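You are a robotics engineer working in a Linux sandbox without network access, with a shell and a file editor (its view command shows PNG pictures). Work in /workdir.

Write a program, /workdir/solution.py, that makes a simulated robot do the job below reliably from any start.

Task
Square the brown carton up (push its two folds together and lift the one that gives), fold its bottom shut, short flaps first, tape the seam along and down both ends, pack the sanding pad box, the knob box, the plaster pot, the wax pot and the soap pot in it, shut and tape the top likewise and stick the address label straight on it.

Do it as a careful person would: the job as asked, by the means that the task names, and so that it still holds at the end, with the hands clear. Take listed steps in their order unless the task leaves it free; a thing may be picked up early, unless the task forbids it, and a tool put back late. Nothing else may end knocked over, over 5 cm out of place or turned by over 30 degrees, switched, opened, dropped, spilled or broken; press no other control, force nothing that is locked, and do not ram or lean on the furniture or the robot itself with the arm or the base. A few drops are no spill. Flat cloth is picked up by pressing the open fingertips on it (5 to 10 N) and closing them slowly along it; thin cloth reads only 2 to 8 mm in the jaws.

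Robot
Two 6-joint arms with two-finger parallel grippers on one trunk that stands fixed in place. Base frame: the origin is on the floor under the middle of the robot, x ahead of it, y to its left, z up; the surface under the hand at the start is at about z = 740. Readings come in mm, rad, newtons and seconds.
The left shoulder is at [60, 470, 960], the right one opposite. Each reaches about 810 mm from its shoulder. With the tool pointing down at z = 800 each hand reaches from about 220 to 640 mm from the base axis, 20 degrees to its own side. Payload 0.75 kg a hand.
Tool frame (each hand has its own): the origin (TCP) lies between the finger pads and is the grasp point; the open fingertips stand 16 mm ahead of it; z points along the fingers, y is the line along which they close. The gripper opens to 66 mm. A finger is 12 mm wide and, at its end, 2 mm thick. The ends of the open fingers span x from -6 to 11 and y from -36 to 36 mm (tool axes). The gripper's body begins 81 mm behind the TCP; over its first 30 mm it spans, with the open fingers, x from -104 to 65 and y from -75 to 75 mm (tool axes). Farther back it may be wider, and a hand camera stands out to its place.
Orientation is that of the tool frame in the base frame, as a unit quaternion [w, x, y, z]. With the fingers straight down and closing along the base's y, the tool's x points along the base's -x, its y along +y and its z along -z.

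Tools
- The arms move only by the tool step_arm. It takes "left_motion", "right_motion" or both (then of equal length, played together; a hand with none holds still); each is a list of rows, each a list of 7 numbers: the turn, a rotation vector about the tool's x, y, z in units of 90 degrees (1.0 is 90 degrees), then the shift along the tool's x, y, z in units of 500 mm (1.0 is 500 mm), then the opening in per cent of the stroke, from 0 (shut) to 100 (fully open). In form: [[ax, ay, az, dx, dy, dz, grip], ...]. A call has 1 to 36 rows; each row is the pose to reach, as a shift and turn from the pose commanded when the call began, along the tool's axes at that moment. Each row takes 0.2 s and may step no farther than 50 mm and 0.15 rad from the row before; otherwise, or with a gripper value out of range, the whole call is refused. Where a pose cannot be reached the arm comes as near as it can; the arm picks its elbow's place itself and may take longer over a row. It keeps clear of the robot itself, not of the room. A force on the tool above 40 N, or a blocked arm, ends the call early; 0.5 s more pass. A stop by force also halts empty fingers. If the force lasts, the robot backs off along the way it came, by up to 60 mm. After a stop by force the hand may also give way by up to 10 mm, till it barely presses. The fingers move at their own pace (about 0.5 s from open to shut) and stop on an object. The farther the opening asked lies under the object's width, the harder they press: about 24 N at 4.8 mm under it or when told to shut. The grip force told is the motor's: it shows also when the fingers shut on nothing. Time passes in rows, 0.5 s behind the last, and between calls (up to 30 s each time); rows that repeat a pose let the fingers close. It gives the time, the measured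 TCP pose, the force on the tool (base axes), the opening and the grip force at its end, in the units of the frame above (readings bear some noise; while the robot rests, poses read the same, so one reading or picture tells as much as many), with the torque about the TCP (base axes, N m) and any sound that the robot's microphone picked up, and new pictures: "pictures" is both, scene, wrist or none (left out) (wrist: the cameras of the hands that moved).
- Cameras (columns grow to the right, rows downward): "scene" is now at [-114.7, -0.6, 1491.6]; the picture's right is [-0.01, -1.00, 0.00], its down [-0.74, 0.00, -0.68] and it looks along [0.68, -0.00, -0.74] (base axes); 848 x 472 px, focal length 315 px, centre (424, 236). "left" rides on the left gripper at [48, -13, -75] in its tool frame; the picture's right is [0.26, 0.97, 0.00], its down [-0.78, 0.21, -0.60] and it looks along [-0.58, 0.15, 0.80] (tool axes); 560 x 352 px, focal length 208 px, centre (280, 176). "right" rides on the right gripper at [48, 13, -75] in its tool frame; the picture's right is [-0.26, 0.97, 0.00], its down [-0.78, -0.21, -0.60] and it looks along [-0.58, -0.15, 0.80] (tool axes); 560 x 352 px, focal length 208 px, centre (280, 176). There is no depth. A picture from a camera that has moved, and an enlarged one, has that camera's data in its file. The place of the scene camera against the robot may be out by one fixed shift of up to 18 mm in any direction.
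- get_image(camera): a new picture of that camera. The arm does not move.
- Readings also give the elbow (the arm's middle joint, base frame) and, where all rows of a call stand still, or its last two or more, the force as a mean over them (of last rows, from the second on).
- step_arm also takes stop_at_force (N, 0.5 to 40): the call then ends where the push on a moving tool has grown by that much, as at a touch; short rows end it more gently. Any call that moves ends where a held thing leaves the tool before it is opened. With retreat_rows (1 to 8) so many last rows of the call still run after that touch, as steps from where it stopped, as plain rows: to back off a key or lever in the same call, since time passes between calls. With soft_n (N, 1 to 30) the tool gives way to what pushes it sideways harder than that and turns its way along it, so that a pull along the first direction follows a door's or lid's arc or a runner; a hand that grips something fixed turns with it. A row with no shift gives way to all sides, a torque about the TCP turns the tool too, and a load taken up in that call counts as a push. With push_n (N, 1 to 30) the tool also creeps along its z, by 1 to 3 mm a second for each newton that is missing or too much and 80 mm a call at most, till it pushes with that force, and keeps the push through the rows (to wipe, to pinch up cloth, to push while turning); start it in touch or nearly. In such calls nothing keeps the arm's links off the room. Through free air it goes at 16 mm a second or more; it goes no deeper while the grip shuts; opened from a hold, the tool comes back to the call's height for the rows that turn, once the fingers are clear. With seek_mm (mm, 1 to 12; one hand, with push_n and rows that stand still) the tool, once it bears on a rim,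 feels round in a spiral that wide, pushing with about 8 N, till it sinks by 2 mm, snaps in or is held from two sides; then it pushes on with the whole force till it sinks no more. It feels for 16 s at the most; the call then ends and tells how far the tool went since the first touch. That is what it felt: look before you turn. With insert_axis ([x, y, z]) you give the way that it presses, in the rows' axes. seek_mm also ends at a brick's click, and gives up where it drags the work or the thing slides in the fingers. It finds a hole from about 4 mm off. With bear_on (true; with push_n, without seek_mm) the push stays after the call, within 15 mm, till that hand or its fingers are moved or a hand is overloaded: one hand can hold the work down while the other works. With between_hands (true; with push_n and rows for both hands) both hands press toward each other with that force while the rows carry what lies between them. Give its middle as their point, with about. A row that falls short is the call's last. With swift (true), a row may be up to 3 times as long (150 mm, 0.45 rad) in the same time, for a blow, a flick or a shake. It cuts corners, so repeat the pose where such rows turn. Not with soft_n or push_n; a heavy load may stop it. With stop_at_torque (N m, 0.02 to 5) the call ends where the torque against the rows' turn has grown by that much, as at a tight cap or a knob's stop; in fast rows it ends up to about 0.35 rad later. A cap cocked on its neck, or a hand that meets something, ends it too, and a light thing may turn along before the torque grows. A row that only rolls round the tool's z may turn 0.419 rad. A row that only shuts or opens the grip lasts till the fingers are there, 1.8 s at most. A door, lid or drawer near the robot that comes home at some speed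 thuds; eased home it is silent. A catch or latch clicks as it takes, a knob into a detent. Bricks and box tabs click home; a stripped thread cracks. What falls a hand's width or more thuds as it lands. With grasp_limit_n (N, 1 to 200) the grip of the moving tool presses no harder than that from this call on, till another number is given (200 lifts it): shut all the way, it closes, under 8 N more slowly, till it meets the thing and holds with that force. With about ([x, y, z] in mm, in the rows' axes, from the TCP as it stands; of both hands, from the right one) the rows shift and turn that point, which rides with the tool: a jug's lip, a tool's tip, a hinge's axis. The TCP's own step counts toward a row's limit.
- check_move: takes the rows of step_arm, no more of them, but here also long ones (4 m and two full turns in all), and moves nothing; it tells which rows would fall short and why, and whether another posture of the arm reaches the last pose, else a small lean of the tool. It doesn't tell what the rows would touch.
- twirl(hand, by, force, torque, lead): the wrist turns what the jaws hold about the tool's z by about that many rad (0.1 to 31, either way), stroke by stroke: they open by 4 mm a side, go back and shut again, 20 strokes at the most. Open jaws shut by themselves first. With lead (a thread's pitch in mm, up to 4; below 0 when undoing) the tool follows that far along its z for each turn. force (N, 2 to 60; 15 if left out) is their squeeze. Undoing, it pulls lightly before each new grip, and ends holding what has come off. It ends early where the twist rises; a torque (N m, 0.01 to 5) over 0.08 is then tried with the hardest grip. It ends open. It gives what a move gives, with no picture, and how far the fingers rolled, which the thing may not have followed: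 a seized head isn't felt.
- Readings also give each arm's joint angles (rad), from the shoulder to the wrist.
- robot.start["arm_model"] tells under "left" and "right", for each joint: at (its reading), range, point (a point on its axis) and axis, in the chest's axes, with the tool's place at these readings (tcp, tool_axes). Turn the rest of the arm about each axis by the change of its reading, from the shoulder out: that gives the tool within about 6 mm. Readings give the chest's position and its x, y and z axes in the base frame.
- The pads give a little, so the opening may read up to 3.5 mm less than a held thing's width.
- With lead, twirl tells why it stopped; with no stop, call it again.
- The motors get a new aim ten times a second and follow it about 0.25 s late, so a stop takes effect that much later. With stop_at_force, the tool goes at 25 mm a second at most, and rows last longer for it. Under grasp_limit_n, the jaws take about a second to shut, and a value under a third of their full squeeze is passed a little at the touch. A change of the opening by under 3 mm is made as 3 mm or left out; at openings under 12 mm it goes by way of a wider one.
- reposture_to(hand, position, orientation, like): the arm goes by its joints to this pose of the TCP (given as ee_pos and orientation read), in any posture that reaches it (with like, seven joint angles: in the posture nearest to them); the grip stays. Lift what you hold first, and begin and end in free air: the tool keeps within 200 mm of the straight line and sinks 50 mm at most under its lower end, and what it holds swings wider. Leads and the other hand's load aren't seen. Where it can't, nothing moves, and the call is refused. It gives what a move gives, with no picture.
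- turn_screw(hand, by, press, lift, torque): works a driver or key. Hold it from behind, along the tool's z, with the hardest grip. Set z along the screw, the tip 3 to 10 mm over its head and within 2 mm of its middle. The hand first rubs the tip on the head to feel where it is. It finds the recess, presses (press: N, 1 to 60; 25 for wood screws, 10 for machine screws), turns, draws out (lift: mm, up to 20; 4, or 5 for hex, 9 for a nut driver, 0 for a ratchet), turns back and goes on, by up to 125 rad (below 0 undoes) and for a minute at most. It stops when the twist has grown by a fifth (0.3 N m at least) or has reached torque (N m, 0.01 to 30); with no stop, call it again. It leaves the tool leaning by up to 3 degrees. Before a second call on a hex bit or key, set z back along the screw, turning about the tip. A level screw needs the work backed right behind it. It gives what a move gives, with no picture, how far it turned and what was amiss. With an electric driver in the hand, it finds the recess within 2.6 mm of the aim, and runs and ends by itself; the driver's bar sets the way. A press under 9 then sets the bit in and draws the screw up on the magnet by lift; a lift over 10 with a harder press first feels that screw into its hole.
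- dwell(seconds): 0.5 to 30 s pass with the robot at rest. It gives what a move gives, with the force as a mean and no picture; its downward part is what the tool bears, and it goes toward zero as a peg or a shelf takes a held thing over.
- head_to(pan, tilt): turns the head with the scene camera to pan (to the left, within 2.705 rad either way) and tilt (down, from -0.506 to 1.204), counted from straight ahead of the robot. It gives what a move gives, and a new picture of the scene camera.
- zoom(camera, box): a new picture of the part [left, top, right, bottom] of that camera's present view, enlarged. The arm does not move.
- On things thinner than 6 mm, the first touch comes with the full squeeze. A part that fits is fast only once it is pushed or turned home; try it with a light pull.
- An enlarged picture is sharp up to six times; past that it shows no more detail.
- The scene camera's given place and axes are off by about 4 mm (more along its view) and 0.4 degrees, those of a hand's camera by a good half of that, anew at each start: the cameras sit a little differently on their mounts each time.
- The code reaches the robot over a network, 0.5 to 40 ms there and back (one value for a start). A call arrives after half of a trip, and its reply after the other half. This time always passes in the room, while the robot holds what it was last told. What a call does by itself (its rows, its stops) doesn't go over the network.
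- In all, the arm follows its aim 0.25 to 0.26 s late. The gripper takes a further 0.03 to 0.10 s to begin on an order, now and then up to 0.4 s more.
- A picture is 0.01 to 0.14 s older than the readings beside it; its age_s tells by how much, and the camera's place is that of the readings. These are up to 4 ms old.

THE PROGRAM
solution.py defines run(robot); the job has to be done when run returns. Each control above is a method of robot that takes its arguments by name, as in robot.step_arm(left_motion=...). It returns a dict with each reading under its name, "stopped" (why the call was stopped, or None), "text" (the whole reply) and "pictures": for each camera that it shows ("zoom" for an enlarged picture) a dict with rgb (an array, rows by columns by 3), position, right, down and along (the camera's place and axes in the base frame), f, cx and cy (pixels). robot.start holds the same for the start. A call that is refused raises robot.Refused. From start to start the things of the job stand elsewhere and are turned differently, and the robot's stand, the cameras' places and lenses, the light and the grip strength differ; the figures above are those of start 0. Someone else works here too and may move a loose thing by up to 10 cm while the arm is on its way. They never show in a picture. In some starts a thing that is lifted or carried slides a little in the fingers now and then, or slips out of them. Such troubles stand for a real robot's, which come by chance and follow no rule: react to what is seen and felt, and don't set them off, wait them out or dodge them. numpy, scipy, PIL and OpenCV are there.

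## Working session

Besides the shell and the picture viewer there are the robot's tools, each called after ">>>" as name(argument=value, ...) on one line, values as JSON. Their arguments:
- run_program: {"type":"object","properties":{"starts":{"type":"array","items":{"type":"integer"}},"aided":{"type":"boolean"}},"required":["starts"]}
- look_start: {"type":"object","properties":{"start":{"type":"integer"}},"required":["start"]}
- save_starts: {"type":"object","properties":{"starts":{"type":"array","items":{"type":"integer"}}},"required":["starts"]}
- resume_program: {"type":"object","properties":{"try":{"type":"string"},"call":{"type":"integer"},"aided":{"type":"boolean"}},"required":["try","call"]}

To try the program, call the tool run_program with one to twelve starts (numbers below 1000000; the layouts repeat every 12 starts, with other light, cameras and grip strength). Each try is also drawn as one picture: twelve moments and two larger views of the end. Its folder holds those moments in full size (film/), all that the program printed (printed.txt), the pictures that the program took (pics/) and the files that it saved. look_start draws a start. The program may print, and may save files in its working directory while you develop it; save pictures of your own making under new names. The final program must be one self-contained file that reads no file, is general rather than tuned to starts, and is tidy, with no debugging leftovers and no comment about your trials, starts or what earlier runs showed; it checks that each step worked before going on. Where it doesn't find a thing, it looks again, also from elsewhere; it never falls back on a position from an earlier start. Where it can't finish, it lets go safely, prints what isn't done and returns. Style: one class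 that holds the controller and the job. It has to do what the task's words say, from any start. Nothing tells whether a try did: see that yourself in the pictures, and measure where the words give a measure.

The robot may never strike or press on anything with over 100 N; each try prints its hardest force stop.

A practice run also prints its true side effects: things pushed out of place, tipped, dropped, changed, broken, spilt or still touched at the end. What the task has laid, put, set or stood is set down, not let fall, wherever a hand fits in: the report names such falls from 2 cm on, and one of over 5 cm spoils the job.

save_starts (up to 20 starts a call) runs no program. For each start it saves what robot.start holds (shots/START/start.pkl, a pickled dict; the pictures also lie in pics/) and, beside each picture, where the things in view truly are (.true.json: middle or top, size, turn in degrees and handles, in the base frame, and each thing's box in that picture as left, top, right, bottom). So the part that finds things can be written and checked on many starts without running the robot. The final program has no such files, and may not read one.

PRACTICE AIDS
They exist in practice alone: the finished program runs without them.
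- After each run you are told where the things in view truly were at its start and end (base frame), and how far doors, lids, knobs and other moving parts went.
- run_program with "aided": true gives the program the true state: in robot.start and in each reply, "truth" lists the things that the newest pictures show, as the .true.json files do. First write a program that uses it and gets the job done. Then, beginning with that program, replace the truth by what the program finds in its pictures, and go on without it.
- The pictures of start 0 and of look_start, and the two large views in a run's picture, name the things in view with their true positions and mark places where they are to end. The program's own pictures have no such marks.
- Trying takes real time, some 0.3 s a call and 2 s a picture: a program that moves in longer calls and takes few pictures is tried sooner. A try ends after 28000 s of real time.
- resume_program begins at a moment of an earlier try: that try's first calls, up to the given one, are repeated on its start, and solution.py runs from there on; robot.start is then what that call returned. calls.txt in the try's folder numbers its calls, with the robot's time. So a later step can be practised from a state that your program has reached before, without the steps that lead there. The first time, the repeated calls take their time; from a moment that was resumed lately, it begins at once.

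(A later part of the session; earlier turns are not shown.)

```bash
cd /workdir && cat src/20_control.py src/55_fold.py
```

```text
class Packer:
    """The controller of both arms, the robot's sight and the job."""

    def __init__(self, robot):
        self.robot = robot
        self.reading = robot.start
        self.scene_error = np.zeros(6)
        self.carton = None        # where the carton was last seen or put
        self.looks = None         # its shape when it was last seen
        self.gun = None           # where the gun belongs, while it is away from there
        self.held = GUN_IN_HAND   # how it hangs in the fingers
        self.rips = 0             # how often the tape has been heard to come off its roll
        self.packed = set()       # the goods that stand in the carton
        self.labelled = False     # whether the label sticks to the carton
        self.arms = {}
        for hand in HANDS:
            self.arms[hand] = SimpleNamespace(offset=np.zeros(6), mount=np.zeros(6), grip=100.0)
            self.unload(hand)
            self.adopt_pose(hand)

    # ---------------------------------------------------------------- arm control

    def call(self, control, **arguments):
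        reply = getattr(self.robot, control)(**arguments)
        if 'left_ee_pos' in reply:
            self.reading = reply
            self.rips += len(re.findall(r'\brip\b', reply['text']))
        return reply

    def read_pose(self, hand):
        w, x, y, z = self.reading[hand + '_orientation']
        return vec(*self.reading[hand + '_ee_pos']), Rotation.from_quat([x, y, z, w]).as_matrix()

    def read_joints(self, hand):
        return np.delete(vec(*self.reading[hand + '_joint angles']), 2)

    def joints(self, hand):
        """The true joint angles."""
        return self.read_joints(hand) + self.arms[hand].offset

    def pose(self, hand):
        """The true pose of the tool."""
        p, R = self.read_pose(hand)
        (p0, R0), (p1, R1) = forward(hand, self.read_joints(hand)), forward(hand, self.joints(hand))
        return p + p1 - p0, R1 @ R0.T @ R

    def point(self, hand, point=FINGERTIP):
        p, R = self.pose(hand)
        return p + R @ point

    def width(self, hand):
        return self.reading[hand + '_grip_width']

    def load(self, hand, set_down):
        """Note that the hand holds something, and how it gets rid of it."""
        self.arms[hand].set_down, self.arms[hand].held_width = set_down, self.width(hand)

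    def unload(self, hand):
        arm = self.arms[hand]
        arm.set_down, arm.held_width, arm.weight, arm.contact = None, 0.0, 0.0, np.zeros(3)

    def holds(self, hand):
        return self.arms[hand].set_down and self.width(hand) > self.arms[hand].held_width - 12

    def adopt_pose(self, hand, stopped=True):
        """Go on from the measured pose; after a stop the robot, too, takes it as the commanded one."""
        arm = self.arms[hand]
        if stopped:
            arm.command = self.read_pose(hand)
        arm.way = Way(*self.pose(hand), arm.grip, np.zeros(3))
        arm.q = inverse(hand, arm.way.p, arm.way.R)
        arm.trend, arm.bias = np.zeros((2, 6))

    def command_for(self, hand, way):
        """The command that brings the soft, rubbing joints to a way point with its force."""
        arm = self.arms[hand]
        way = lean_into_reach(hand, way, arm.contact)
        q = inverse(hand, way.p, way.R)
        arm.trend = np.clip(arm.trend + (q - arm.q) / 0.002, -1, 1)
        arm.q, arm.way, arm.grip = q, way, way.grip
        q = q - arm.offset + arm.bias + DEAD_BAND * arm.trend
        if way.push.any() or arm.weight:
            q = q + jacobian(hand, arm.q, arm.contact).T @ (way.push + arm.weight * Z) / STIFFNESS
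        (p0, R0), (p, R) = arm.command, forward(hand, q)
        spin = rotvec(R0.T @ R)
        share = 1 / max(1, np.linalg.norm(p - p0) / 49, np.linalg.norm(spin) / 0.148)   # what one row may step
        arm.command = p0 + share * (p - p0), R0 @ from_rotvec(share * spin)
        return arm.command

    def rows_through(self, paths, step, swing, ramp):
        """Way points for the hands, cut into rows that run together."""
        rows = {hand: [self.arms[hand].way] for hand in paths}
        for i in range(max(map(len, paths.values()))):
            legs, count = {}, 1
            for hand, path in paths.items():
                old = rows[hand][-1]
                new = Way(*(o if n is None else n for o, n in zip(old, path[min(i, len(path) - 1)])))
                legs[hand] = old, new, rotvec(old.R.T @ new.R)
                need = (np.linalg.norm(new.p - old.p) / step, np.degrees(np.linalg.norm(legs[hand][2])) / swing,
                        np.linalg.norm(new.push - old.push) / 6)
                count = max(count, int(np.ceil(max(need) - 1e-6)))
            for hand, (old, new, spin) in legs.items():
                for f in np.arange(1, count + 1) / count:
                    rows[hand].append(Way(old.p + f * (new.p - old.p), old.R @ from_rotvec(f * spin),
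                                          old.grip + f * (new.grip - old.grip) if ramp else new.grip,
                                          old.push + f * (new.push - old.push)))
        return {hand: path[1:] for hand, path in rows.items()}

    def motion(self, hand, ways):
        """Way points as the rows of step_arm."""
        p0, R0 = self.arms[hand].command
        commands = [(*self.command_for(hand, way), way.grip) for way in ways]
        return [np.r_[rotvec(R0.T @ R) / (np.pi / 2), (p - p0) @ R0 / 500, grip].tolist() for p, R, grip in commands]

    def play(self, rows, options):
        """One call of step_arm; where it cannot be made, the arms keep their old aims."""
        before = {hand: dict(vars(self.arms[hand])) for hand in rows}
        try:
            motions = {hand + '_motion': self.motion(hand, ways[:36]) for hand, ways in rows.items()}
            return self.call('step_arm', **motions, **options)
        except (Trouble, self.robot.Refused):
            for hand, state in before.items():
                vars(self.arms[hand]).update(state)
            raise

    def move(self, left=None, right=None, step=30.0, swing=6.5, ramp=False, **options):
        """Move through way points in straight lines."""
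        paths = {hand: [path] if isinstance(path, Way) else path
                 for hand, path in zip(HANDS, (left, right)) if path is not None}
        rows = self.rows_through(paths, step, swing, ramp)
        while count := min(map(len, rows.values())):
            reply, done = self.play(rows, options), 36
            lost = re.search(r'row (\d+) \((\w+) hand\): the held thing left', reply['stopped'] or '')
            if lost and self.arms[lost[2]].grip > 0:   # only a flap has left the open fingers
                rows = {hand: rows.get(hand, count * [arm.way]) for hand, arm in self.arms.items()}
                done = max(int(lost[1]) - 2, 0)
                for hand, arm in self.arms.items():
                    arm.command = self.read_pose(hand)
            elif reply['stopped'] or 'out of reach' in reply['text']:
                if lost:
                    self.unload(lost[2])
                for hand in HANDS if reply['stopped'] else rows:
                    self.adopt_pose(hand)
                raise Stopped(reply['stopped'] or 'an arm fell short')
            rows = {hand: ways[done:] for hand, ways in rows.items()}

    def shift(self, left=None, right=None, **options):
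        ways = {hand: Way(self.arms[hand].way.p + by) for hand, by in zip(HANDS, (left, right)) if by is not None}
        self.move(**ways, **options)

    def settle(self, *hands, within=1.5):
        """Close the loop on the measured joints until the hands stand where they are wanted."""
        for _ in range(3):
            ways = {}
            for hand in hands:
                arm, (p, R) = self.arms[hand], self.pose(hand)
                if np.linalg.norm(p - arm.way.p) < within and np.linalg.norm(rotvec(R.T @ arm.way.R)) < 0.02:
                    continue
                if np.linalg.norm(p - arm.way.p) > 20:
                    raise Trouble(f'something is in the way of the {hand} hand')
                error = np.clip(arm.q - inverse(hand, p, R), -0.03, 0.03)
                large = np.abs(error) > vec(1.2, 1.2, 1.5, 8, 3, 8) / 1000
                reverses = large & (np.sign(error) * arm.trend < 0.9)
                arm.bias = np.clip(arm.bias + large * np.where(reverses, 0.6, 0.9) * error, -0.04, 0.04)
                arm.trend = np.where(reverses, 0.8 * np.sign(error), arm.trend)
                ways[hand] = arm.way
            if not ways:
                return
            self.move(**ways)

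    def swing_to(self, left=None, right=None, grip=None):
        """Move the joints straight to these angles."""
        goals = {hand: q for hand, q in zip(HANDS, (left, right)) if q is not None}
        count = 1
        for hand, q in goals.items():
            poses = [forward(hand, c) for c in np.linspace(self.arms[hand].q, q, 21)]
            for (p0, R0), (p1, R1) in zip(poses, poses[1:]):
                need = max(np.linalg.norm(p1 - p0) / 36, np.linalg.norm(rotvec(R0.T @ R1)) / 0.12)
                count = max(count, int(np.ceil(20 * need)), int(np.abs(q - self.arms[hand].q).max() / 0.15))
        paths = {hand: [Way(*forward(hand, c), grip, np.zeros(3))
                        for c in np.linspace(self.arms[hand].q, q, count + 1)[1:]] for hand, q in goals.items()}
        self.move(**paths, step=40, swing=7.5)

    def enter(self, left=None, right=None, grip=None):
        """Swing the hands to the start of their paths, after checking that they can follow them."""
        paths = {hand: path for hand, path in zip(HANDS, (left, right)) if path is not None}
        if any(ease(hand, path) < 0 for hand, path in paths.items()):
            raise Trouble('the work lies out of reach')
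        self.swing_to(**{hand: inverse(hand, *lean_into_reach(hand, path[0])[:2]) for hand, path in paths.items()},
                      grip=grip)

    def park(self, *hands):
        for hand in hands or HANDS:
            self.arms[hand].bias = np.zeros(6)
        self.swing_to(**{hand: PARKED for hand in hands or HANDS})

    @staticmethod
    def per_hand(stages):
        """A list of way points for both hands, as one path for each hand."""
        return {hand: [stage[hand] for stage in stages] for hand in stages[0]}

    def touch(self, hand, by, force=9.0):
        """Creep on until something is touched; tell whether it was."""
        try:
            self.shift(**{hand: by}, step=3, stop_at_force=force)
        except Stopped:
            return True
        return False

    def wait(self, seconds):
        self.call('dwell', seconds=seconds)


    # ---------------------------------------------------------------- turning the carton over

    @staticmethod
    def pinch(centre, height, azimuth, roll=90, depth=28, grip=0.0, dips=(0, -25)):
        """Both hands on the ends of two short flaps, which reach to 131 mm from this middle of the carton."""
        R = turn(Z, azimuth) @ turn(X, -roll)
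        return {hand: tip_at(vec(*centre, TABLE + height) + R @ vec(-SIDE[hand] * 121.75, depth - 131, 0),
                             R @ frame(heading(90, dip), x=-Z), grip) for hand, dip in zip(HANDS, dips)}

    def take_short_flaps(self, ways):
        self.move(**ways)
        if min(map(self.width, HANDS)) < 1:
            raise Trouble('the short flaps are not between the fingers')

    def roll_up(self):
        """Take the lying sleeve by its short bottom flaps, stand it bottom up and turn it to the work place."""
        self.see_sleeve()
        start, azimuth, lying, middle = self.carton.p[:2], azimuth_of(self.carton.R[:, 0]), vec(440, -10), vec(385, -15)
        approach = [self.pinch(start, height, azimuth, 0, depth, 80, (42, 42))
                    for height, depth in ((230, -30), (135, -20), (88.5, 28))]
        rolling = [self.pinch(lying + f * (middle - lying), 88.5 * np.cos(f * np.pi / 2) + 135 * np.sin(f * np.pi / 2)
                              + 36 * np.sqrt(f * (1 - f)), -90, 90 * f, dips=(20, 20)) for f in np.linspace(0, 1, 7)]
        self.enter(**self.per_hand(approach + rolling), grip=80)
        self.move(**approach[1])
        self.settle(*HANDS, within=2.5)
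        self.check_carton_unmoved()
        self.move(**approach[2], step=15)
        self.take_short_flaps(dict.fromkeys(HANDS, Way(grip=0.0)))
        self.move(**self.pinch(lying, 88.5, -90, 0, dips=(42, 42)), step=8, swing=2)
        self.carton = standing_at(*lying, -90)
        self.move(Way(grip=45.0), Way(grip=45.0))
        self.move(**self.pinch(lying, 88.5, -90, 0, grip=45.0, dips=(20, 20)))
        self.take_short_flaps(rolling[0])
        self.move(**self.per_hand(rolling[1:-1]), step=20, swing=5)
        self.move(**rolling[-1], step=8, swing=3)
        self.move(Way(grip=45.0), Way(grip=45.0))
        self.carton = standing_at(*middle + (5, 0), -89)
        self.move(**self.pinch(self.carton.p[:2], 135, -89, grip=45.0))
        self.carry_round(BOTTOM_UP)

    def stand_up(self):
        if self.resemblance(BOTTOM_UP, OPEN) < 0.4:
            self.roll_up()
            if self.resemblance(BOTTOM_UP, OPEN) < 0.4:
                raise Trouble('the carton does not stand on its top flaps')

    def carry_round(self, base):
        """Shut the fingers on the upright short flaps and set the carton down at its work place."""
        start, goal, height = vec(*self.carton.p[:2], azimuth_of(self.carton.R[:, 0])), OPEN_PLACE[base], base + 52.5
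        places = [*np.linspace(start, goal, 5), goal]
        path = [self.pinch(place[:2], height + up, place[2]) for place, up in zip(places, (12, 12, 12, 12, 12, -1))]
        self.take_short_flaps(self.pinch(start[:2], height, start[2]))
        self.move(**self.per_hand(path[:-1]), step=20, swing=5)
        self.carton = standing_at(*goal)
        self.move(**path[-1], step=5)
        self.move(Way(grip=60.0), Way(grip=60.0))
        self.move(**self.pinch(goal[:2], height, goal[2], depth=-50, grip=60.0), step=20)
        self.park()

    def lift_into_place(self, base):
        """Take the open carton by its short flaps and carry it to its work place."""
        above = [self.pinch(self.carton.p[:2], base + 52.5, azimuth_of(self.carton.R[:, 0]), depth=depth, grip=100.0)
                 for depth in (-50, -18, 28)]
        self.enter(**self.per_hand(above), grip=100.0)
        self.move(**above[1])
        self.settle(*HANDS, within=2.5)
        self.check_carton_unmoved()
        self.move(**above[2], step=15)
        self.carry_round(base)

    @staticmethod
    def corners(carton, height, force=0.0, out=0.0, dip=34, top=-Z, askew=0.0):
        """The open fingers round two opposite upright edges of the carton; top is where the tools' x points."""
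        diagonal = carton.R @ DIAGONAL
        return {hand: tip_at(carton.p + height * Z + SIDE[hand] * (120 + out) * diagonal,
                             carton.R @ frame(heading(48 + askew - 90 * SIDE[hand], dip), x=top), 100.0,
                             -SIDE[hand] * force * diagonal) for hand in HANDS}

    def slide_into_place(self, base):
        """Take two corners of the carton in the open fingers and slide it to its work place."""
        start, goal, height = self.carton, standing_at(*SHUT_PLACE), max(82, base + 40)
        askew = np.clip(-34 - azimuth_of(start.R[:, 0]), -20, 0)   # keeps the wrists within their limits

        def corners(carton, *arguments):
            return self.corners(carton, *arguments, askew=askew if carton is start else -4)

        approach = [corners(start, up, 0, out) for up, out in ((290, 62), (height, 50), (height, 12))]
        leave = [corners(goal, up, 0, out) for up, out in ((height, 0), (height + 4, 45), (290, 62))]
        self.enter(**self.per_hand(approach + leave), grip=100.0)
        self.move(**self.per_hand(approach[:2]))
        self.move(**approach[2], step=15)
        self.settle(*HANDS, within=2.5)
        self.move(**self.per_hand([corners(start, height, force) for force in (0, 4)]), step=4)
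        self.move(**corners(goal, height, 4), step=8, swing=3)
        self.carton = goal
        self.move(**self.per_hand(leave[:2]), step=12)
        self.move(**leave[2])
        self.park()

    def put_in_place(self, base, state=OPEN):
        """Look at the carton, and bring it to its work place unless it stands there."""
        place, leeway, bring = ((OPEN_PLACE[base], 12, self.lift_into_place) if state is OPEN
                                else (SHUT_PLACE, 15, self.slide_into_place))
        for _ in range(4):
            carton = self.see_carton(base, state)
            if np.linalg.norm(carton.p[:2] - place[:2]) < leeway and abs(azimuth_of(carton.R[:, 0]) - place[2]) < 4:
                return carton
            bring(base)
        raise Trouble('the carton does not come to its work place')

    def roll_over(self):
        """Take two opposite corners of the carton in the open fingers and roll it over about that diagonal."""
        middle, low, high = standing_at(410, -15, 102 - azimuth_of(DIAGONAL)), 82, 106

        def corners(carton, height, f=0.0, force=6.0, out=0.0):
            return self.corners(Way(carton.p, carton.R @ turn(DIAGONAL, -180 * f)), height, force, out, 34 - 68 * f, Z)

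        start = self.put_in_place(BOTTOM_UP, SHUT)
        approach = [corners(start, height, 0, 0, out) for height, out in ((290, 62), (high, 50), (high, 12))]
        rolling = [corners(start, high + 25)]
        rolling += [corners(middle, np.interp(f, [0, 0.2, 0.6, 1], [175, 218, 218, 115]), f)
                    for f in np.linspace(0, 1, 13)]
        leave = [corners(middle, height, 1, force, out) for height, force, out in (
            (low + 1, 6, 0), (low + 2, 0, 0), (low + 5, 0, 45), (200, 0, 65), (290, 0, 40))]
        self.enter(**self.per_hand(approach + rolling + leave), grip=100.0)
        self.move(**self.per_hand(approach[:2]))
        self.move(**approach[2], step=15)
        self.settle(*HANDS, within=2.5)
        self.check_carton_unmoved()
        self.move(**self.per_hand([corners(start, high, 0, force) for force in (0, 3, 6)]), step=4)
        self.move(**self.per_hand(rolling), step=14)
        self.carton = Way(middle.p, middle.R @ turn(Z, 2 * azimuth_of(DIAGONAL)))
        self.move(**leave[0], step=6)
        self.move(**self.per_hand(leave[1:3]), step=12)
        self.move(**self.per_hand(leave[3:]))
        self.park()

    def taped_side_up(self):
        carton = self.see_carton(BOTTOM_UP, SHUT)
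        view = self.look_at(carton.p + (BOTTOM_UP + WALL) * Z, (290, 290, 0))
        return self.tape_seen(view, carton, self.seam(BOTTOM_UP)).mean() > 0.6

    def turn_over(self):
        if self.taped_side_up():
            self.roll_over()
        if self.taped_side_up() or self.resemblance(UPRIGHT, OPEN) < 0.42:
            raise Trouble('the carton does not stand on its bottom')

    # ---------------------------------------------------------------- folding the flaps

    @staticmethod
    def fork(rim, hand, tip, roll, gap, dip=36, finger=-1, push=(0, 0, 0), splay=0, flap=-1):
        """The open fingers astride the near (-1) or far (1) long flap, pointing in from the hand's own end.

        tip is where the inner (-1) or outer (1) finger ends: so far in from the end, in from the hinge of the
        long flap and above it; push is along the same axes. A roll lifts the outer finger over the inner one.
        """
        axes, sense = np.c_[SIDE[hand] * rim.R[:, 0], -flap * rim.R[:, 1], Z], SIDE[hand] * flap
        R = frame(heading(azimuth_of(axes[:, 0]) + SIDE[hand] * splay, dip), x=-Z) @ turn(Z, sense * roll)
        return tip_at(rim.p + axes @ (tip - vec(120, 85, 0)), R, gap / 0.66, axes @ push,
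                      vec(2, sense * finger * gap / 2, 16))

    @staticmethod
    def on_flap(rim, flap, along, pointing, angle, radius, force=0.0):
        """The shut fingers on the outside of the near (-1) or far (1) long flap, so far from its hinge."""
        out, down = heading(-90 * flap, angle - 90), heading(-90 * flap, angle)
        return tip_at(rim.p + rim.R @ (vec(along, 85 * flap, 0) + radius * out - 5 * down),
                      rim.R @ frame(heading(*pointing), x=-Z), 0.0, force * rim.R @ down)

    def spread_long_flaps(self, rim):
        """Bend the long flaps outwards a little, so that the corners of the short ones pass between them."""
        path = [{hand: self.fork(rim, hand, (120, inside, up), 0, 36, 48, flap=SIDE[hand]) for hand in HANDS}
                for inside, up in ((16, 135), (16, 68), (0, 68), (-20, 66), (0, 68), (12, 68), (12, 135))]
        self.enter(**self.per_hand(path), grip=55.0)
        self.check_carton_unmoved()
        self.move(**path[1], step=20)
        self.settle(*HANDS, within=2.5)
        self.move(**self.per_hand(path[2:4]), step=6)
        self.move(**self.per_hand(path[4:]), step=12)

    @staticmethod
    def rim_of(carton, base):
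        """The middle between the hinges of the upper flaps."""
        return Way(carton.p + (base + WALL - 0.5) * Z, carton.R)

    def fold_short_flaps(self, base):
        """Fold the short flaps in, and bend the near long one over them so far that it keeps them down."""
        rim = self.rim_of(self.put_in_place(base), base)
        # The empty carton is held in place by a firm press; in the full one the short flaps must clear the goods.
        down, press = ((38, 47, -3), 14) if base else ((34, 47, 0), 8)

        def both(*arguments, **options):
            return {hand: self.fork(rim, hand, *arguments, **options) for hand in HANDS}

        def short(angle, radius, roll, force=0.0):
            c, s = np.cos(np.radians(angle)), np.sin(np.radians(angle))
            return both((radius * s - 7 * c, 47, radius * c + 9 * s - 4), roll, 66, push=(force * c, 0, -force * s),
                        splay=np.interp(angle, [-15, 60], [8, 0]))

        shorts = [short(-8, 135, 5), short(-12, 62, 10), short(0, 62, 10), short(30, 58, 12, 3), short(60, 50, 18, 4),
                  short(85, 42, 25, 6), both(down, 30, 66, push=(0, 0, -press))]
        # The right outer finger rolls the long flap over the short ones; the left hand then creases it right down.
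        over = [self.fork(rim, 'right', down, roll, gap, push=(0, 0, -press))
                for roll, gap in ((30, 66), (50, 66), (65, 66), (80, 66), (92, 66), (92, 44))]
        out = self.per_hand([both((20, 48, 4), 30, 66), both((-26, 52, 20), 25, 66, splay=3)])
        crease = [self.on_flap(rim, -1, along, (0, 45), *stage) for along, *stage in (
            (-146, 15, 80), (-68, 25, 66), (-68, 40, 58), (-68, 54, 55), (-68, 72, 55, 4), (-68, 90, 55, 8))]
        self.spread_long_flaps(rim)
        self.move(**self.per_hand(shorts[:2]))
        self.settle(*HANDS, within=2.5)
        self.move(**self.per_hand(shorts[2:]), step=10)
        self.move(right=over, swing=4, ramp=True)
        self.move(left=out['left'], step=8)
        self.move(left=crease[:3], step=15)
        self.settle('left', within=2.5)
        self.move(left=crease[3], step=5)
        self.move(right=over[::-1], swing=5, ramp=True)
        self.move(right=out['right'], step=8)
        self.move(left=crease[4:], step=5)
        self.move(right=self.fork(rim, 'right', (-28, 60, 125), 10, 66, splay=8), step=20)
        self.wait(8)
        self.move(left=crease[:0:-1], step=8)
        self.shift(vec(-30, 40, 80), vec(-30, -70, 20))
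        self.park()
        self.see_carton(base, AJAR)
        if self.resemblance(base, AJAR, 12) < self.resemblance(base, OPEN, 12):
            raise Trouble('the short flaps are not down')

    def gap_seen(self, rim):
        """Whether the hole between the short flaps shows on either side of the seam."""
        view = self.look_at(rim.p, (290, 290, 0))
        points = np.array([list(product(alongs, (-26, -20, -14, 14, 20, 26), [3]))
                           for alongs in ((16, 22, 28), (50, 60, 70))]) @ rim.R.T + rim.p
        middle, beside = np.log(sample(cv2.blur(view.rgb[..., 0], (3, 3)), project(view, points)) + 20.0)
        return (np.abs(middle - np.median(beside)) > 0.24).mean() > 0.25

    def shut_long_flaps(self, base):
        """Hold the near flap down, push the far one after it, and keep both down with the left hand."""
        rim = self.rim_of(self.put_in_place(base, AJAR), base)
        near = [self.on_flap(rim, -1, -24, (120, 45), angle, 62, force)
                for angle, force in ((-3, 0), (25, 0), (45, 2), (60, 4), (75, 6), (90, 9))]
        far = [self.on_flap(rim, 1, -58, (-38, 57), *stage) for stage in (
            (-16, 64, 0), (-3, 64, 0), (10, 62, 4), (25, 58, 5), (40, 52, 5), (55, 48, 5), (70, 50, 6), (90, 55, 9))]
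        astride = [self.fork(rim, 'left', (62, 59, up), roll, gap, dip, 1, (0, 0, -force), 4, 1)
                   for up, roll, gap, dip, force in ((3, -12, 0, 60, 9), (3, -12, 52, 56, 9), (4, 0, 52, 42, 12),
                                                     (1, 0, 52, 42, 13))]
        above = [way._replace(p=way.p + 70 * Z) for way in (far[0], near[0])]
        self.enter(above[:1] + far + astride, above[1:] + near, grip=0.0)
        self.move(far[0], near[0], step=20)
        self.settle(*HANDS, within=2.5)
        self.check_carton_unmoved()
        self.move(far[1], near[1:], step=6)
        self.move(left=far[2:5], step=4)
        self.move(left=far[5:], step=4)
        self.move(left=astride[0], swing=5)
        self.move(left=astride[1], step=4, ramp=True)
        self.move(astride[2:], Way(push=-4 * Z), swing=4)
        self.move(right=Way(self.arms['right'].way.p + rim.R @ vec(15, -50, 70), push=0 * Z), step=15)
        self.shift(right=vec(-20, -100, 50))
        self.park('right')
        rim = self.rim_of(self.see_carton(base, SHUT, None, 45), base)
        along, aside, up = (self.point('left') - rim.p) @ rim.R
        if abs(along + 58) > 20 or abs(aside) > 20 or not -3 < up < 13 or self.gap_seen(rim):
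            raise Trouble('the long flaps are not shut')
```

```bash
cd /workdir && cat dev/dry.py | head -150; cat dev/e1.py dev/mk.sh dev/harness.py
```

```text
"""kinematic dry run of the job on the layouts: python dev/dry.py [starts]"""
import os, sys, builtins, traceback
sys.path.insert(0,'/workdir/dev'); import lays
src=''.join(open(f).read() for f in sorted(lays.glob.glob('/workdir/src/[0-8]*.py'))); G={'__name__':'sol'}
exec(compile(src,'solution.py','exec'),G); globals().update({k:v for k,v in G.items() if not k.startswith('__')}); G['DEAD_BAND']=0*DEAD_BAND; G['STIFFNESS']=STIFFNESS*1e3
def hull(h,q,grip):
    p,R=forward(h,q); g=grip*.33; S=[]
    for s in (-1,1):
        for z,r in ((14,3),(0,7),(-20,12),(-45,20)): S.append((vec(2,s*(g+r),z),r))
        for y in (20,55): S.append((vec(0,s*y,-88),21))
    S+=[(vec(55,-13*SIDE[h],-78),13),(vec(35,-8*SIDE[h],-95),10),(vec(-82,0,-110),32),(vec(-40,0,-125),22),(vec(0,0,-130),28),(vec(0,0,-165),32),(vec(0,0,-200),36)]
    held=F.b.held
    if h=='right' and F.b.arms[h].weight:
        S+=[(held.p+held.R@vec(38+28*np.cos(a),9.5+28*np.sin(a),0),27) for a in np.arange(6)*1.047]+[(held.p+held.R@vec(141.5,-50.5,c),12) for c in (-16,0,16)]+[(held.p+held.R@vec(a,b,0),14) for a,b in ((-140,-18.5),(-110,-18.5),(100,-25))]
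    C=[p+R@c for c,r in S]; r=[r for c,r in S]
    W=p-R[:,2]*199.7; E=SHOULDER*vec(1,SIDE[h],1)+about(2,-SIDE[h]*q[0])@about(1,q[1])@UPPER_ARM
    for f in (.15,.3,.45,.6,.8,1): C.append(W+f*(E-W)); r.append(32)
    return np.array(C),np.array(r,float)
class Fake:
    Refused=ZeroDivisionError
    def __init__(s): s.q={h:PARKED.copy() for h in HANDS}; s.g={h:100. for h in HANDS}; s.t=0; s.n=0; s.start=s.reply(); s.flags={}
    def reply(s,stopped=None):
        o=dict(t=round(s.t,1),stopped=stopped,text='heard: rip')
        for h in HANDS:
            p,R=forward(h,s.q[h]); x,y,z,w=Rotation.from_matrix(R).as_quat()
            o.update({h+'_ee_pos':p,h+'_orientation':[w,x,y,z],h+'_joint angles':np.insert(s.q[h],2,0),h+'_grip_width':s.g[h]*.66,h+'_ft_force':[0,0,0]})
        return o
    def dwell(s,seconds): s.t+=seconds; return s.reply()
    def step_arm(s,**k):
        s.n+=1; rows={h:k[h+'_motion'] for h in HANDS if h+'_motion' in k}; P0={h:forward(h,s.q[h]) for h in rows}
        st=[f for f in traceback.extract_stack() if f.filename=='solution.py']; swinging=any(f.name=='swing_to' for f in st)
        fr=[f for f in st if f.name not in ('call','play','move','shift','touch','swing_to','enter','park','settle','roll')][-1]; where=f'{s.b.stepname[-6:]} {fr.name}:{fr.lineno}'
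        def flag(key,v): s.flags[where,key]=min(s.flags.get((where,key),1e9),v)
        N=len(next(iter(rows.values()))); prev=dict(P0)
        if 'stop_at_force' in k: N=4
        for i in range(N):
            for h in rows:
                r=np.array(rows[h][i]); p,R=P0[h][0]+P0[h][1]@r[3:6]*500,P0[h][1]@from_rotvec(r[:3]*np.pi/2)
                if np.linalg.norm(p-prev[h][0])>50 or np.linalg.norm(rotvec(R.T@prev[h][1]))>.15: flag(h+' ROWSTEP',-np.linalg.norm(p-prev[h][0]))
                prev[h]=p,R; q=inverse(h,p,R)
                if abs(q-s.q[h]).max()>.4: flag(h+' jump',-abs(q-s.q[h]).max())
                s.q[h]=q; s.g[h]=r[6]; m=np.minimum(q-JOINT_MIN,JOINT_MAX-q)
                if m.min()<.06: flag(h+f' limit{m.argmin()+1}',m.min())
            H={h:hull(h,s.q[h],s.g[h]) for h in HANDS}
            d=(np.linalg.norm(H['left'][0][:,None]-H['right'][0][None],axis=2)-H['left'][1][:,None]-H['right'][1][None]).min()
            if d<15: flag('HANDS',d)
            for h in rows:
                C,r=H[h]; d=(np.linalg.norm(np.maximum(C[:,[0,2]]-(190,833),0),axis=1)-r).min()
                if d<22: flag(h+' deck',d)
                d=(C[:,2]-r)[C[:,0]>240].min(initial=999)-740
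                if d<-3: flag(h+' table',d)
                for name,(w,size) in s.b.obstacles().items():
                    if not swinging and (name=='carton' or (name,fr.name) in (('gun','take_gun'),('gun','put_gun_back'),('handle','take_gun'),('handle','put_gun_back'),('feeder','take_label')) or name[:4]==s.b.stepname[9:13]): continue
                    L=(C-vec(*w.p[:2],TABLE+size[2]/2))@w.R; e=np.maximum(abs(L)-vec(*size)/2,0)
                    if name=='gun' or 'pot' in name: e=np.c_[np.maximum(np.hypot(L[:,0],L[:,1])-size[0]/2,0),e[:,2]]
                    d=(np.linalg.norm(e,axis=1)-r).min()
                    if d<(18 if swinging else 6): flag(h+' '+name+' swing'*swinging,d)
        s.t+=N*.2+.5
        return s.reply('touch' if 'stop_at_force' in k else None)
class Mock(Packer):
    def setup(s,L):
        s.L=L; s.goods={g:L.goods[h] for g,h in zip(GOODS,lays.GOODS)}; s.flat=L.flat; s.size=None; s.w=2
    def attempt(s,name,*a):
        s.stepname=name; ok=Packer.attempt(s,name,*a)
        if name.startswith('pack'): s.goods.pop(a[1])
        return ok
    def obstacles(s):
        o={g.name:(w,(*g.size[:2],g.size[2]+9)) for g,w in s.goods.items()}; L=s.L
        o['feeder']=(Way(L.label.p+25*L.label.R[:,0],L.label.R),(118,120,75)); o['leaflet']=(Way(vec(760,-20,0),np.eye(3)),(170,480,260))
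        if not s.gun: o['gun']=(Way(L.gun.p+L.gun.R@ROLL,L.gun.R),(106,106,58)); o['handle']=(Way(L.gun.p+L.gun.R@vec(-88,-18.5,0),L.gun.R),(130,22,43))
        if s.size and s.carton: o['carton']=(s.carton,s.size)
        return o
    def calibrate(s): pass
    def settle(s,*a,**k): pass
    def look_at(s,*a): pass
    look_from=look_at
    def see_flat(s): return s.flat
    def check_carton_unmoved(s): pass
    def resemblance(s,base,state,reach=0): return 0 if s.size==(247,270,177) else .5 if state is OPEN else .6
    def taped_side_up(s): s.tk=getattr(s,'tk',0)+1; s.see_carton(*((BOTTOM_UP,SHUT),(UPRIGHT,OPEN))[s.tk>1]); return s.tk==1
    def see_gun_in_hand(s):
        R=turn(Y,-float(os.environ.get('PIV',47.5)))@np.diag([1.,-1,-1]); s.held=Way(vec(10,0,0)-R@HANDLE,R); s.arms['right'].contact=s.held.p+R@ROLLER
    def slide_flat(s,flat,goal): Packer.slide_flat(s,flat,goal); s.flat=goal; print('   goal',goal.p[:2],round(azimuth_of(goal.R[:,0])),end=' ')
    def see_sleeve(s): s.size=(247,270,177); return 86
    def carry_round(s,base): s.size=(247,177,base+189); Packer.carry_round(s,base)
    def see_carton(s,base,state,*a): s.size=(247,177,base+WALL+(CARD if state is SHUT else FLAP)); return s.carton
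    def tape_seen(s,*a): return np.ones(1,bool)
    def gap_seen(s,*a): return False
    def see_goods(s,goods): return {g:s.goods[g] for g in goods}
    def see_gun(s): s.w=22; return s.L.gun
    def gun_below(s,g): return g
    def point(s,h,c=FINGERTIP): s.k=getattr(s,'k',0)+1; return Packer.point(s,h,c)
    def see_label(s,guess,reach,*a): return s.L.label if reach>100 else guess
    def find_label(s,v,g,r): s.lk=getattr(s,'lk',0)+1; return g if s.lk==1 else None
    def fit_good(s,v,good,g,*a): return g,1
    def plan_packing(s,*a): r=Packer.plan_packing(s,*a); s.w=r[0]; return r
    def width(s,h): return s.w
ALL={}
for st in (list(map(int,sys.argv[1:])) or range(12)):
    F=Fake(); F.b=Mock(F); F.b.setup(lays.layout(st)); print(st,end=' '); F.b.work(); print('t',round(F.t),'calls',F.n)
    for k,v in F.flags.items(): ALL.setdefault(k,[]).append(f'{st}:{v:.2f}' if 'limit' in k[1] or 'jump' in k[1] else f'{st}:{v:.0f}')
for k,v in ALL.items(): print(*k,' '.join(v) if len(v)<7 else f'{len(v)}x {min(v,key=lambda x:float(x.split(":")[1]))}')
def run(robot):
    Dev(robot).work()
#!/bin/bash
# mk.sh [exp files] -> dev build; no args -> final build
cd /workdir
if [ $# -eq 0 ]; then cat src/[0-9]*.py > solution.py; else cat src/[0-8]*.py dev/harness.py "$@" > solution.py; fi
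python -m py_compile solution.py

# ======================= dev harness =======================
import json, pickle, time, os, sys, glob
from PIL import Image
np.set_printoptions(precision=1, suppress=True, linewidth=200)
_log = open('log.txt', 'w', buffering=1)
_print = print; DRY = False; OBST = {}
def print(*a): _print(*a, file=_log)
class _P(pickle.Pickler):
    def persistent_id(s, o): return (type(o).__name__, tuple(o)) if isinstance(o, tuple) and hasattr(o, '_fields') else None
class _U(pickle.Unpickler):
    def persistent_load(s, i): return globals()[i[0]](*i[1])
def _f(v): return '(' + ','.join(f'{x:.0f}' for x in v) + ')'
def _caller():
    f = sys._getframe(2); skip = ('call', 'play', 'move', 'shift', 'touch', 'roll', 'fit', 'found', '<lambda>', '<genexpr>', '<listcomp>', '<dictcomp>', 'find')
    while f.f_code.co_name in skip: f = f.f_back
    return f.f_code.co_name, f.f_lineno - f.f_code.co_firstlineno
class Dev(Packer):
    TRACE = ('fold_short_flaps', 'draw_tape')
    def __init__(s, robot, load=None, stop=99):
        s.n = 0; s.truth = {}; s.t0 = time.time(); s.done = 0
        Packer.__init__(s, robot); s.note(robot.start)
        if load: s.__dict__.update(_U(open('/workdir/runs/' + load + '.pkl', 'rb')).load())
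        for h in HANDS: s.unload(h)
        s.stop = stop; s.count = 0
    def note(s, o):
        for t in o.get('truth') or []:
            s.truth[t['name']] = t; n = t['name']
            if 'centre' in t and ('carton' not in n or n == 'brown carton'):
                old = s.__dict__.setdefault('was', {}).get(n); s.was[n] = t
                step = s.__dict__.get('stepname', '')
                mine = n in step or (n == 'brown carton' and step[:3] in ('squ', 'sta', 'tur')) or ('gun' in n and 'tape' in step) or ('label' in n and 'label' in step)
                if old and not mine and (np.linalg.norm(vec(*t['centre']) - old['centre']) > (12 if 'carton' in n else 5) or abs(t.get('tilt', 0) - old.get('tilt', 0)) > 8):
                    print(f'   [{s.n}] MOVED', n, _f(old['centre']), old.get('yaw'), '->', _f(t['centre']), t.get('yaw'), t.get('tilt'))
    def call(s, control, **k):
        o = Packer.call(s, control, **k); s.n += 1; s.note(o)
        if o.get('stopped'): print(f'   [{s.n}] STOPPED', o['stopped'][:200])
        if control in ('step_arm', 'dwell'):
            for l in o['text'].split('\n'):
                if l.strip() and not l.lower().startswith(('t:', 'stop', 'left_', 'right_', 'chest', 'head', 'left joints', 'right joints')): print(f'   [{s.n}] !!', l[:200])
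        return o
    def save(s, name):
        with open(name + '.pkl', 'wb') as f: _P(f).dump({k: v for k, v in s.__dict__.items() if k not in ('robot', 'reading', 't0', 'dbg', 'look_at')})
        print('== saved', name, 'at call', s.n, 't', s.reading['t'], 'wall', round(time.time() - s.t0))
    def attempt(s, name, *a):
        s.count += 1
        if s.count <= s.done or s.count > s.stop: return True
        print('== step', s.count, name); s.stepname = name; ok = Packer.attempt(s, name, *a)
        if ok: s.done = s.count; s.save(f'c{s.count}')
        else: print('== FAILED', name); s.trace('fail', 0, HANDS)
        return ok
    def withdraw(s):
        s.trace('withdraw', 0, HANDS); Packer.withdraw(s); s.trace('withdraw', 1, HANDS)
    def keep(s, view, name):
        Image.fromarray(view.rgb).save(name + '.png'); pickle.dump((tuple(view._replace(rgb=None)), s.truth), open(name + '.view', 'wb')); return view
    def search(s, name, centre, size, find, hand=None):
        def traced(view):
            s.keep(view, f'{s.n:03}_see'); s.scores = []; r = find(view)
            o = r if isinstance(r, dict) else {0: r if isinstance(r, Way) or r is None else r[0]}
            print(f'[{s.n}] see {name}', ' '.join('None' if w is None else f'{_f(w.p[:2])}{azimuth_of(w.R[:, 0]):.1f}' for w in o.values()), f'{max(s.scores):.2f}', r[1] if type(r) is tuple else '', '| true', s.true_of(name)); return r
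        if hand and int(os.getcwd().split('start')[-1]) % 12 == 10 and (name, round(centre[2]), s.count > 6) not in s.__dict__.setdefault('tried', set()):
            s.tried.add((name, round(centre[2]), s.count > 6)); print('   WRIST', end=' ') if 0 else None
            v = s.look_towards(hand, centre, azimuth_of(centre - SHOULDER * vec(1, SIDE[hand], 1)), 60, 320); print('WRIST'); traced(v)
        return Packer.search(s, name, centre, size, traced, hand)
    def fit(s, *a, **k):
        r = Packer.fit(s, *a, **k); s.__dict__.setdefault('scores', []).append(r[1]); f = _caller()[0]
        if f in ('fit_good', 'gun_below', 'find_label') and a[3] in (5, 14): s.keep(a[0], f'{s.n:03}_chk{len(s.scores) % 2}'); print(f'      check {(r[0].p - a[2].p)[:2]} {r[1]:.2f}')
        return r
    def tape_seen(s, view, carton, track):
        T = np.array(track); k = 'S' if len(T) > 9 else 'L' if T[0, 0] < 0 else 'R'
        if k != 'S': s.keep(view, f'{s.n:03}_tape{k}'); T = T[:1] + np.outer(np.arange(6, -60, -4), Z)
        print('      tape', k, ''.join('#' if b else '.' for b in Packer.tape_seen(view, carton, T))); return Packer.tape_seen(view, carton, track)
    def gap_seen(s, rim):
        r = Packer.gap_seen(s, rim); print('      gap seen', r); return r
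    def check_carton_unmoved(s):
        s.scores = []; old = s.look_at; s.look_at = lambda *a: s.keep(old(*a), f'{s.n:03}_unm')
        try: Packer.check_carton_unmoved(s)
        finally: del s.look_at; print(f'[{s.n}] unmoved {_caller()[0]}', ' '.join(f'{x:.2f}' for x in s.scores))
    def resemblance(s, *a):
        r = Packer.resemblance(s, *a); print(f'[{s.n}] resemblance {r:.2f}'); return r
    def see_gun_in_hand(s):
        s.scores = []; old = s.look_at; s.look_at = lambda *a: s.keep(old(*a), f'{s.n:03}_held')
        try: Packer.see_gun_in_hand(s)
        finally:
            del s.look_at; p, R = s.pose('right'); pickle.dump((p, R), open(f'{s.n:03}_held.pose', 'wb')); g = s.truth.get('red tape gun'); h = s.held
            t = f"[{s.n}] held {np.degrees(np.arctan2(h.R[2, 0], h.R[0, 0])):.1f} {_f(h.p)} {s.scores[-1]:.2f}"
            if g: G, H = (vec(*g['centre']) - p) @ R, (vec(*g['handles'][0]) - p) @ R; t += f" | true {np.degrees(np.arctan2((G - H)[2], (G - H)[0])):.1f} {_f(G)}"
            print(t)
    def true_of(s, name):
        t = s.truth
        if name in ('carton', 'opened carton'):
            for a, b in (('brown carton left wall', 'brown carton right wall'), ('brown carton', 'brown carton back wall')):
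                if a in t and b in t: return _f((vec(*t[a]['centre']) + t[b]['centre'])[:2] / 2) + str(t['brown carton']['yaw'])
            if 'brown carton' in t and name == 'carton':
                c = t['brown carton']; return _f(vec(*c['centre'][:2]) + (1 if c['centre'][2] > 850 else -1) * 86.75 * turn(Z, c['yaw'])[:2, 1]) + str(c['yaw'])
        k = {'flat carton': 'brown carton', 'tape gun': 'red tape gun', 'label': 'address label'}.get(name, name)
        return _f(t[k]['centre'][:2]) + str(t[k]['yaw']) if k in t else '?'
    def move(s, left=None, right=None, **k):
        f, line = _caller()
        try: Packer.move(s, left, right, **k)
        finally:
            if f in s.TRACE and not DRY: s.trace(f, line, [h for h, w in zip(HANDS, (left, right)) if w is not None])
    def trace(s, f, line, hands):
        t = f'[{s.n}] {f}:{line}'
        for h in hands:
            p, R = s.pose(h); a = s.arms[h]; c = p + R @ a.contact if a.contact.any() else s.point(h)
            if s.carton is not None and f in ('withdraw', 'fold_short_flaps', 'shut_long_flaps', 'spread_long_flaps', 'draw_tape', 'pack', 'lay_label', 'press_label', 'lower_into_carton'): c = (c - s.carton.p) @ s.carton.R
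            t += f' | {h[0]}{_f(c)} e{_f(p - a.way.p)}{np.degrees(np.linalg.norm(rotvec(R @ a.way.R.T))):.0f}d F{_f(s.reading[h + "_ft_force"])} w{s.width(h):.0f}'
        if not hasattr(s, 'overview'): return print(t)
        s.truth = {k: v for k, v in s.truth.items() if 'carton' not in k}
        centre, size = ((430, 0, 850), (330, 520, 250))
        if f in ('take_gun', 'put_gun_back', 'take_label'): centre, size = (420, -320, 850), (330, 420, 250)
        if f == 'pack': centre, size = (450, 180, 850), (330, 700, 250)
        v = s.look_at(vec(*centre), size); Image.fromarray(v.rgb).save(f'{s.n:03}_{f[:5]}{line}.jpg', quality=88); T = s.truth
        c = T.get('brown carton')
        if c and f not in ('take_gun', 'put_gun_back', 'take_label', 'pack'):
            t += f" || {_f(c['centre'])}{c['yaw']:.0f}/{c['tilt']} " + ' '.join(''.join(w[0] for w in k.split()[2:4]) + str(round(v['now'], 1 if abs(v['now']) < 4 else None)) for k, v in sorted(T.items()) if 'now' in v and (abs(v['now']) > 0.7) and not (k.endswith('wall') and 'left' not in k))
        if f in ('take_gun', 'put_gun_back', 'draw_tape') and 'red tape gun' in T and 'right' in hands:
            g = T['red tape gun']; p, R = s.pose('right'); G, H = vec(*g['centre']), vec(*g['handles'][0])
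            if f == 'draw_tape' and s.carton is not None:
                d = unit(G - H); c = R @ s.held.R[:, 2]; c = unit(c - d * (c @ d)); a = turn(c, -11.25) @ d
                t += f" ROL{_f((G + 141.5 * a - 50.5 * np.cross(c, a) - s.carton.p) @ s.carton.R)}"
            else: t += f" gun{_f((G - p) @ R)}{_f((H - p) @ R)}"
        if f == 'pack' and c and s.carton is not None:
            t += ' || ' + ' '.join(f"{g.name[:3]}{_f((vec(*k['centre']) - g.size[2] / 2 * Z - s.carton.p) @ s.carton.R)}{k['tilt']}" for g in GOODS if (k := T.get(g.name)) and k['centre'][1] < 230)
        if 'label' in f and (k := T.get('address label')): t += f" lab{_f(k['centre'])}{k['yaw']:.0f}/{k['tilt']}"
        print(t)
```

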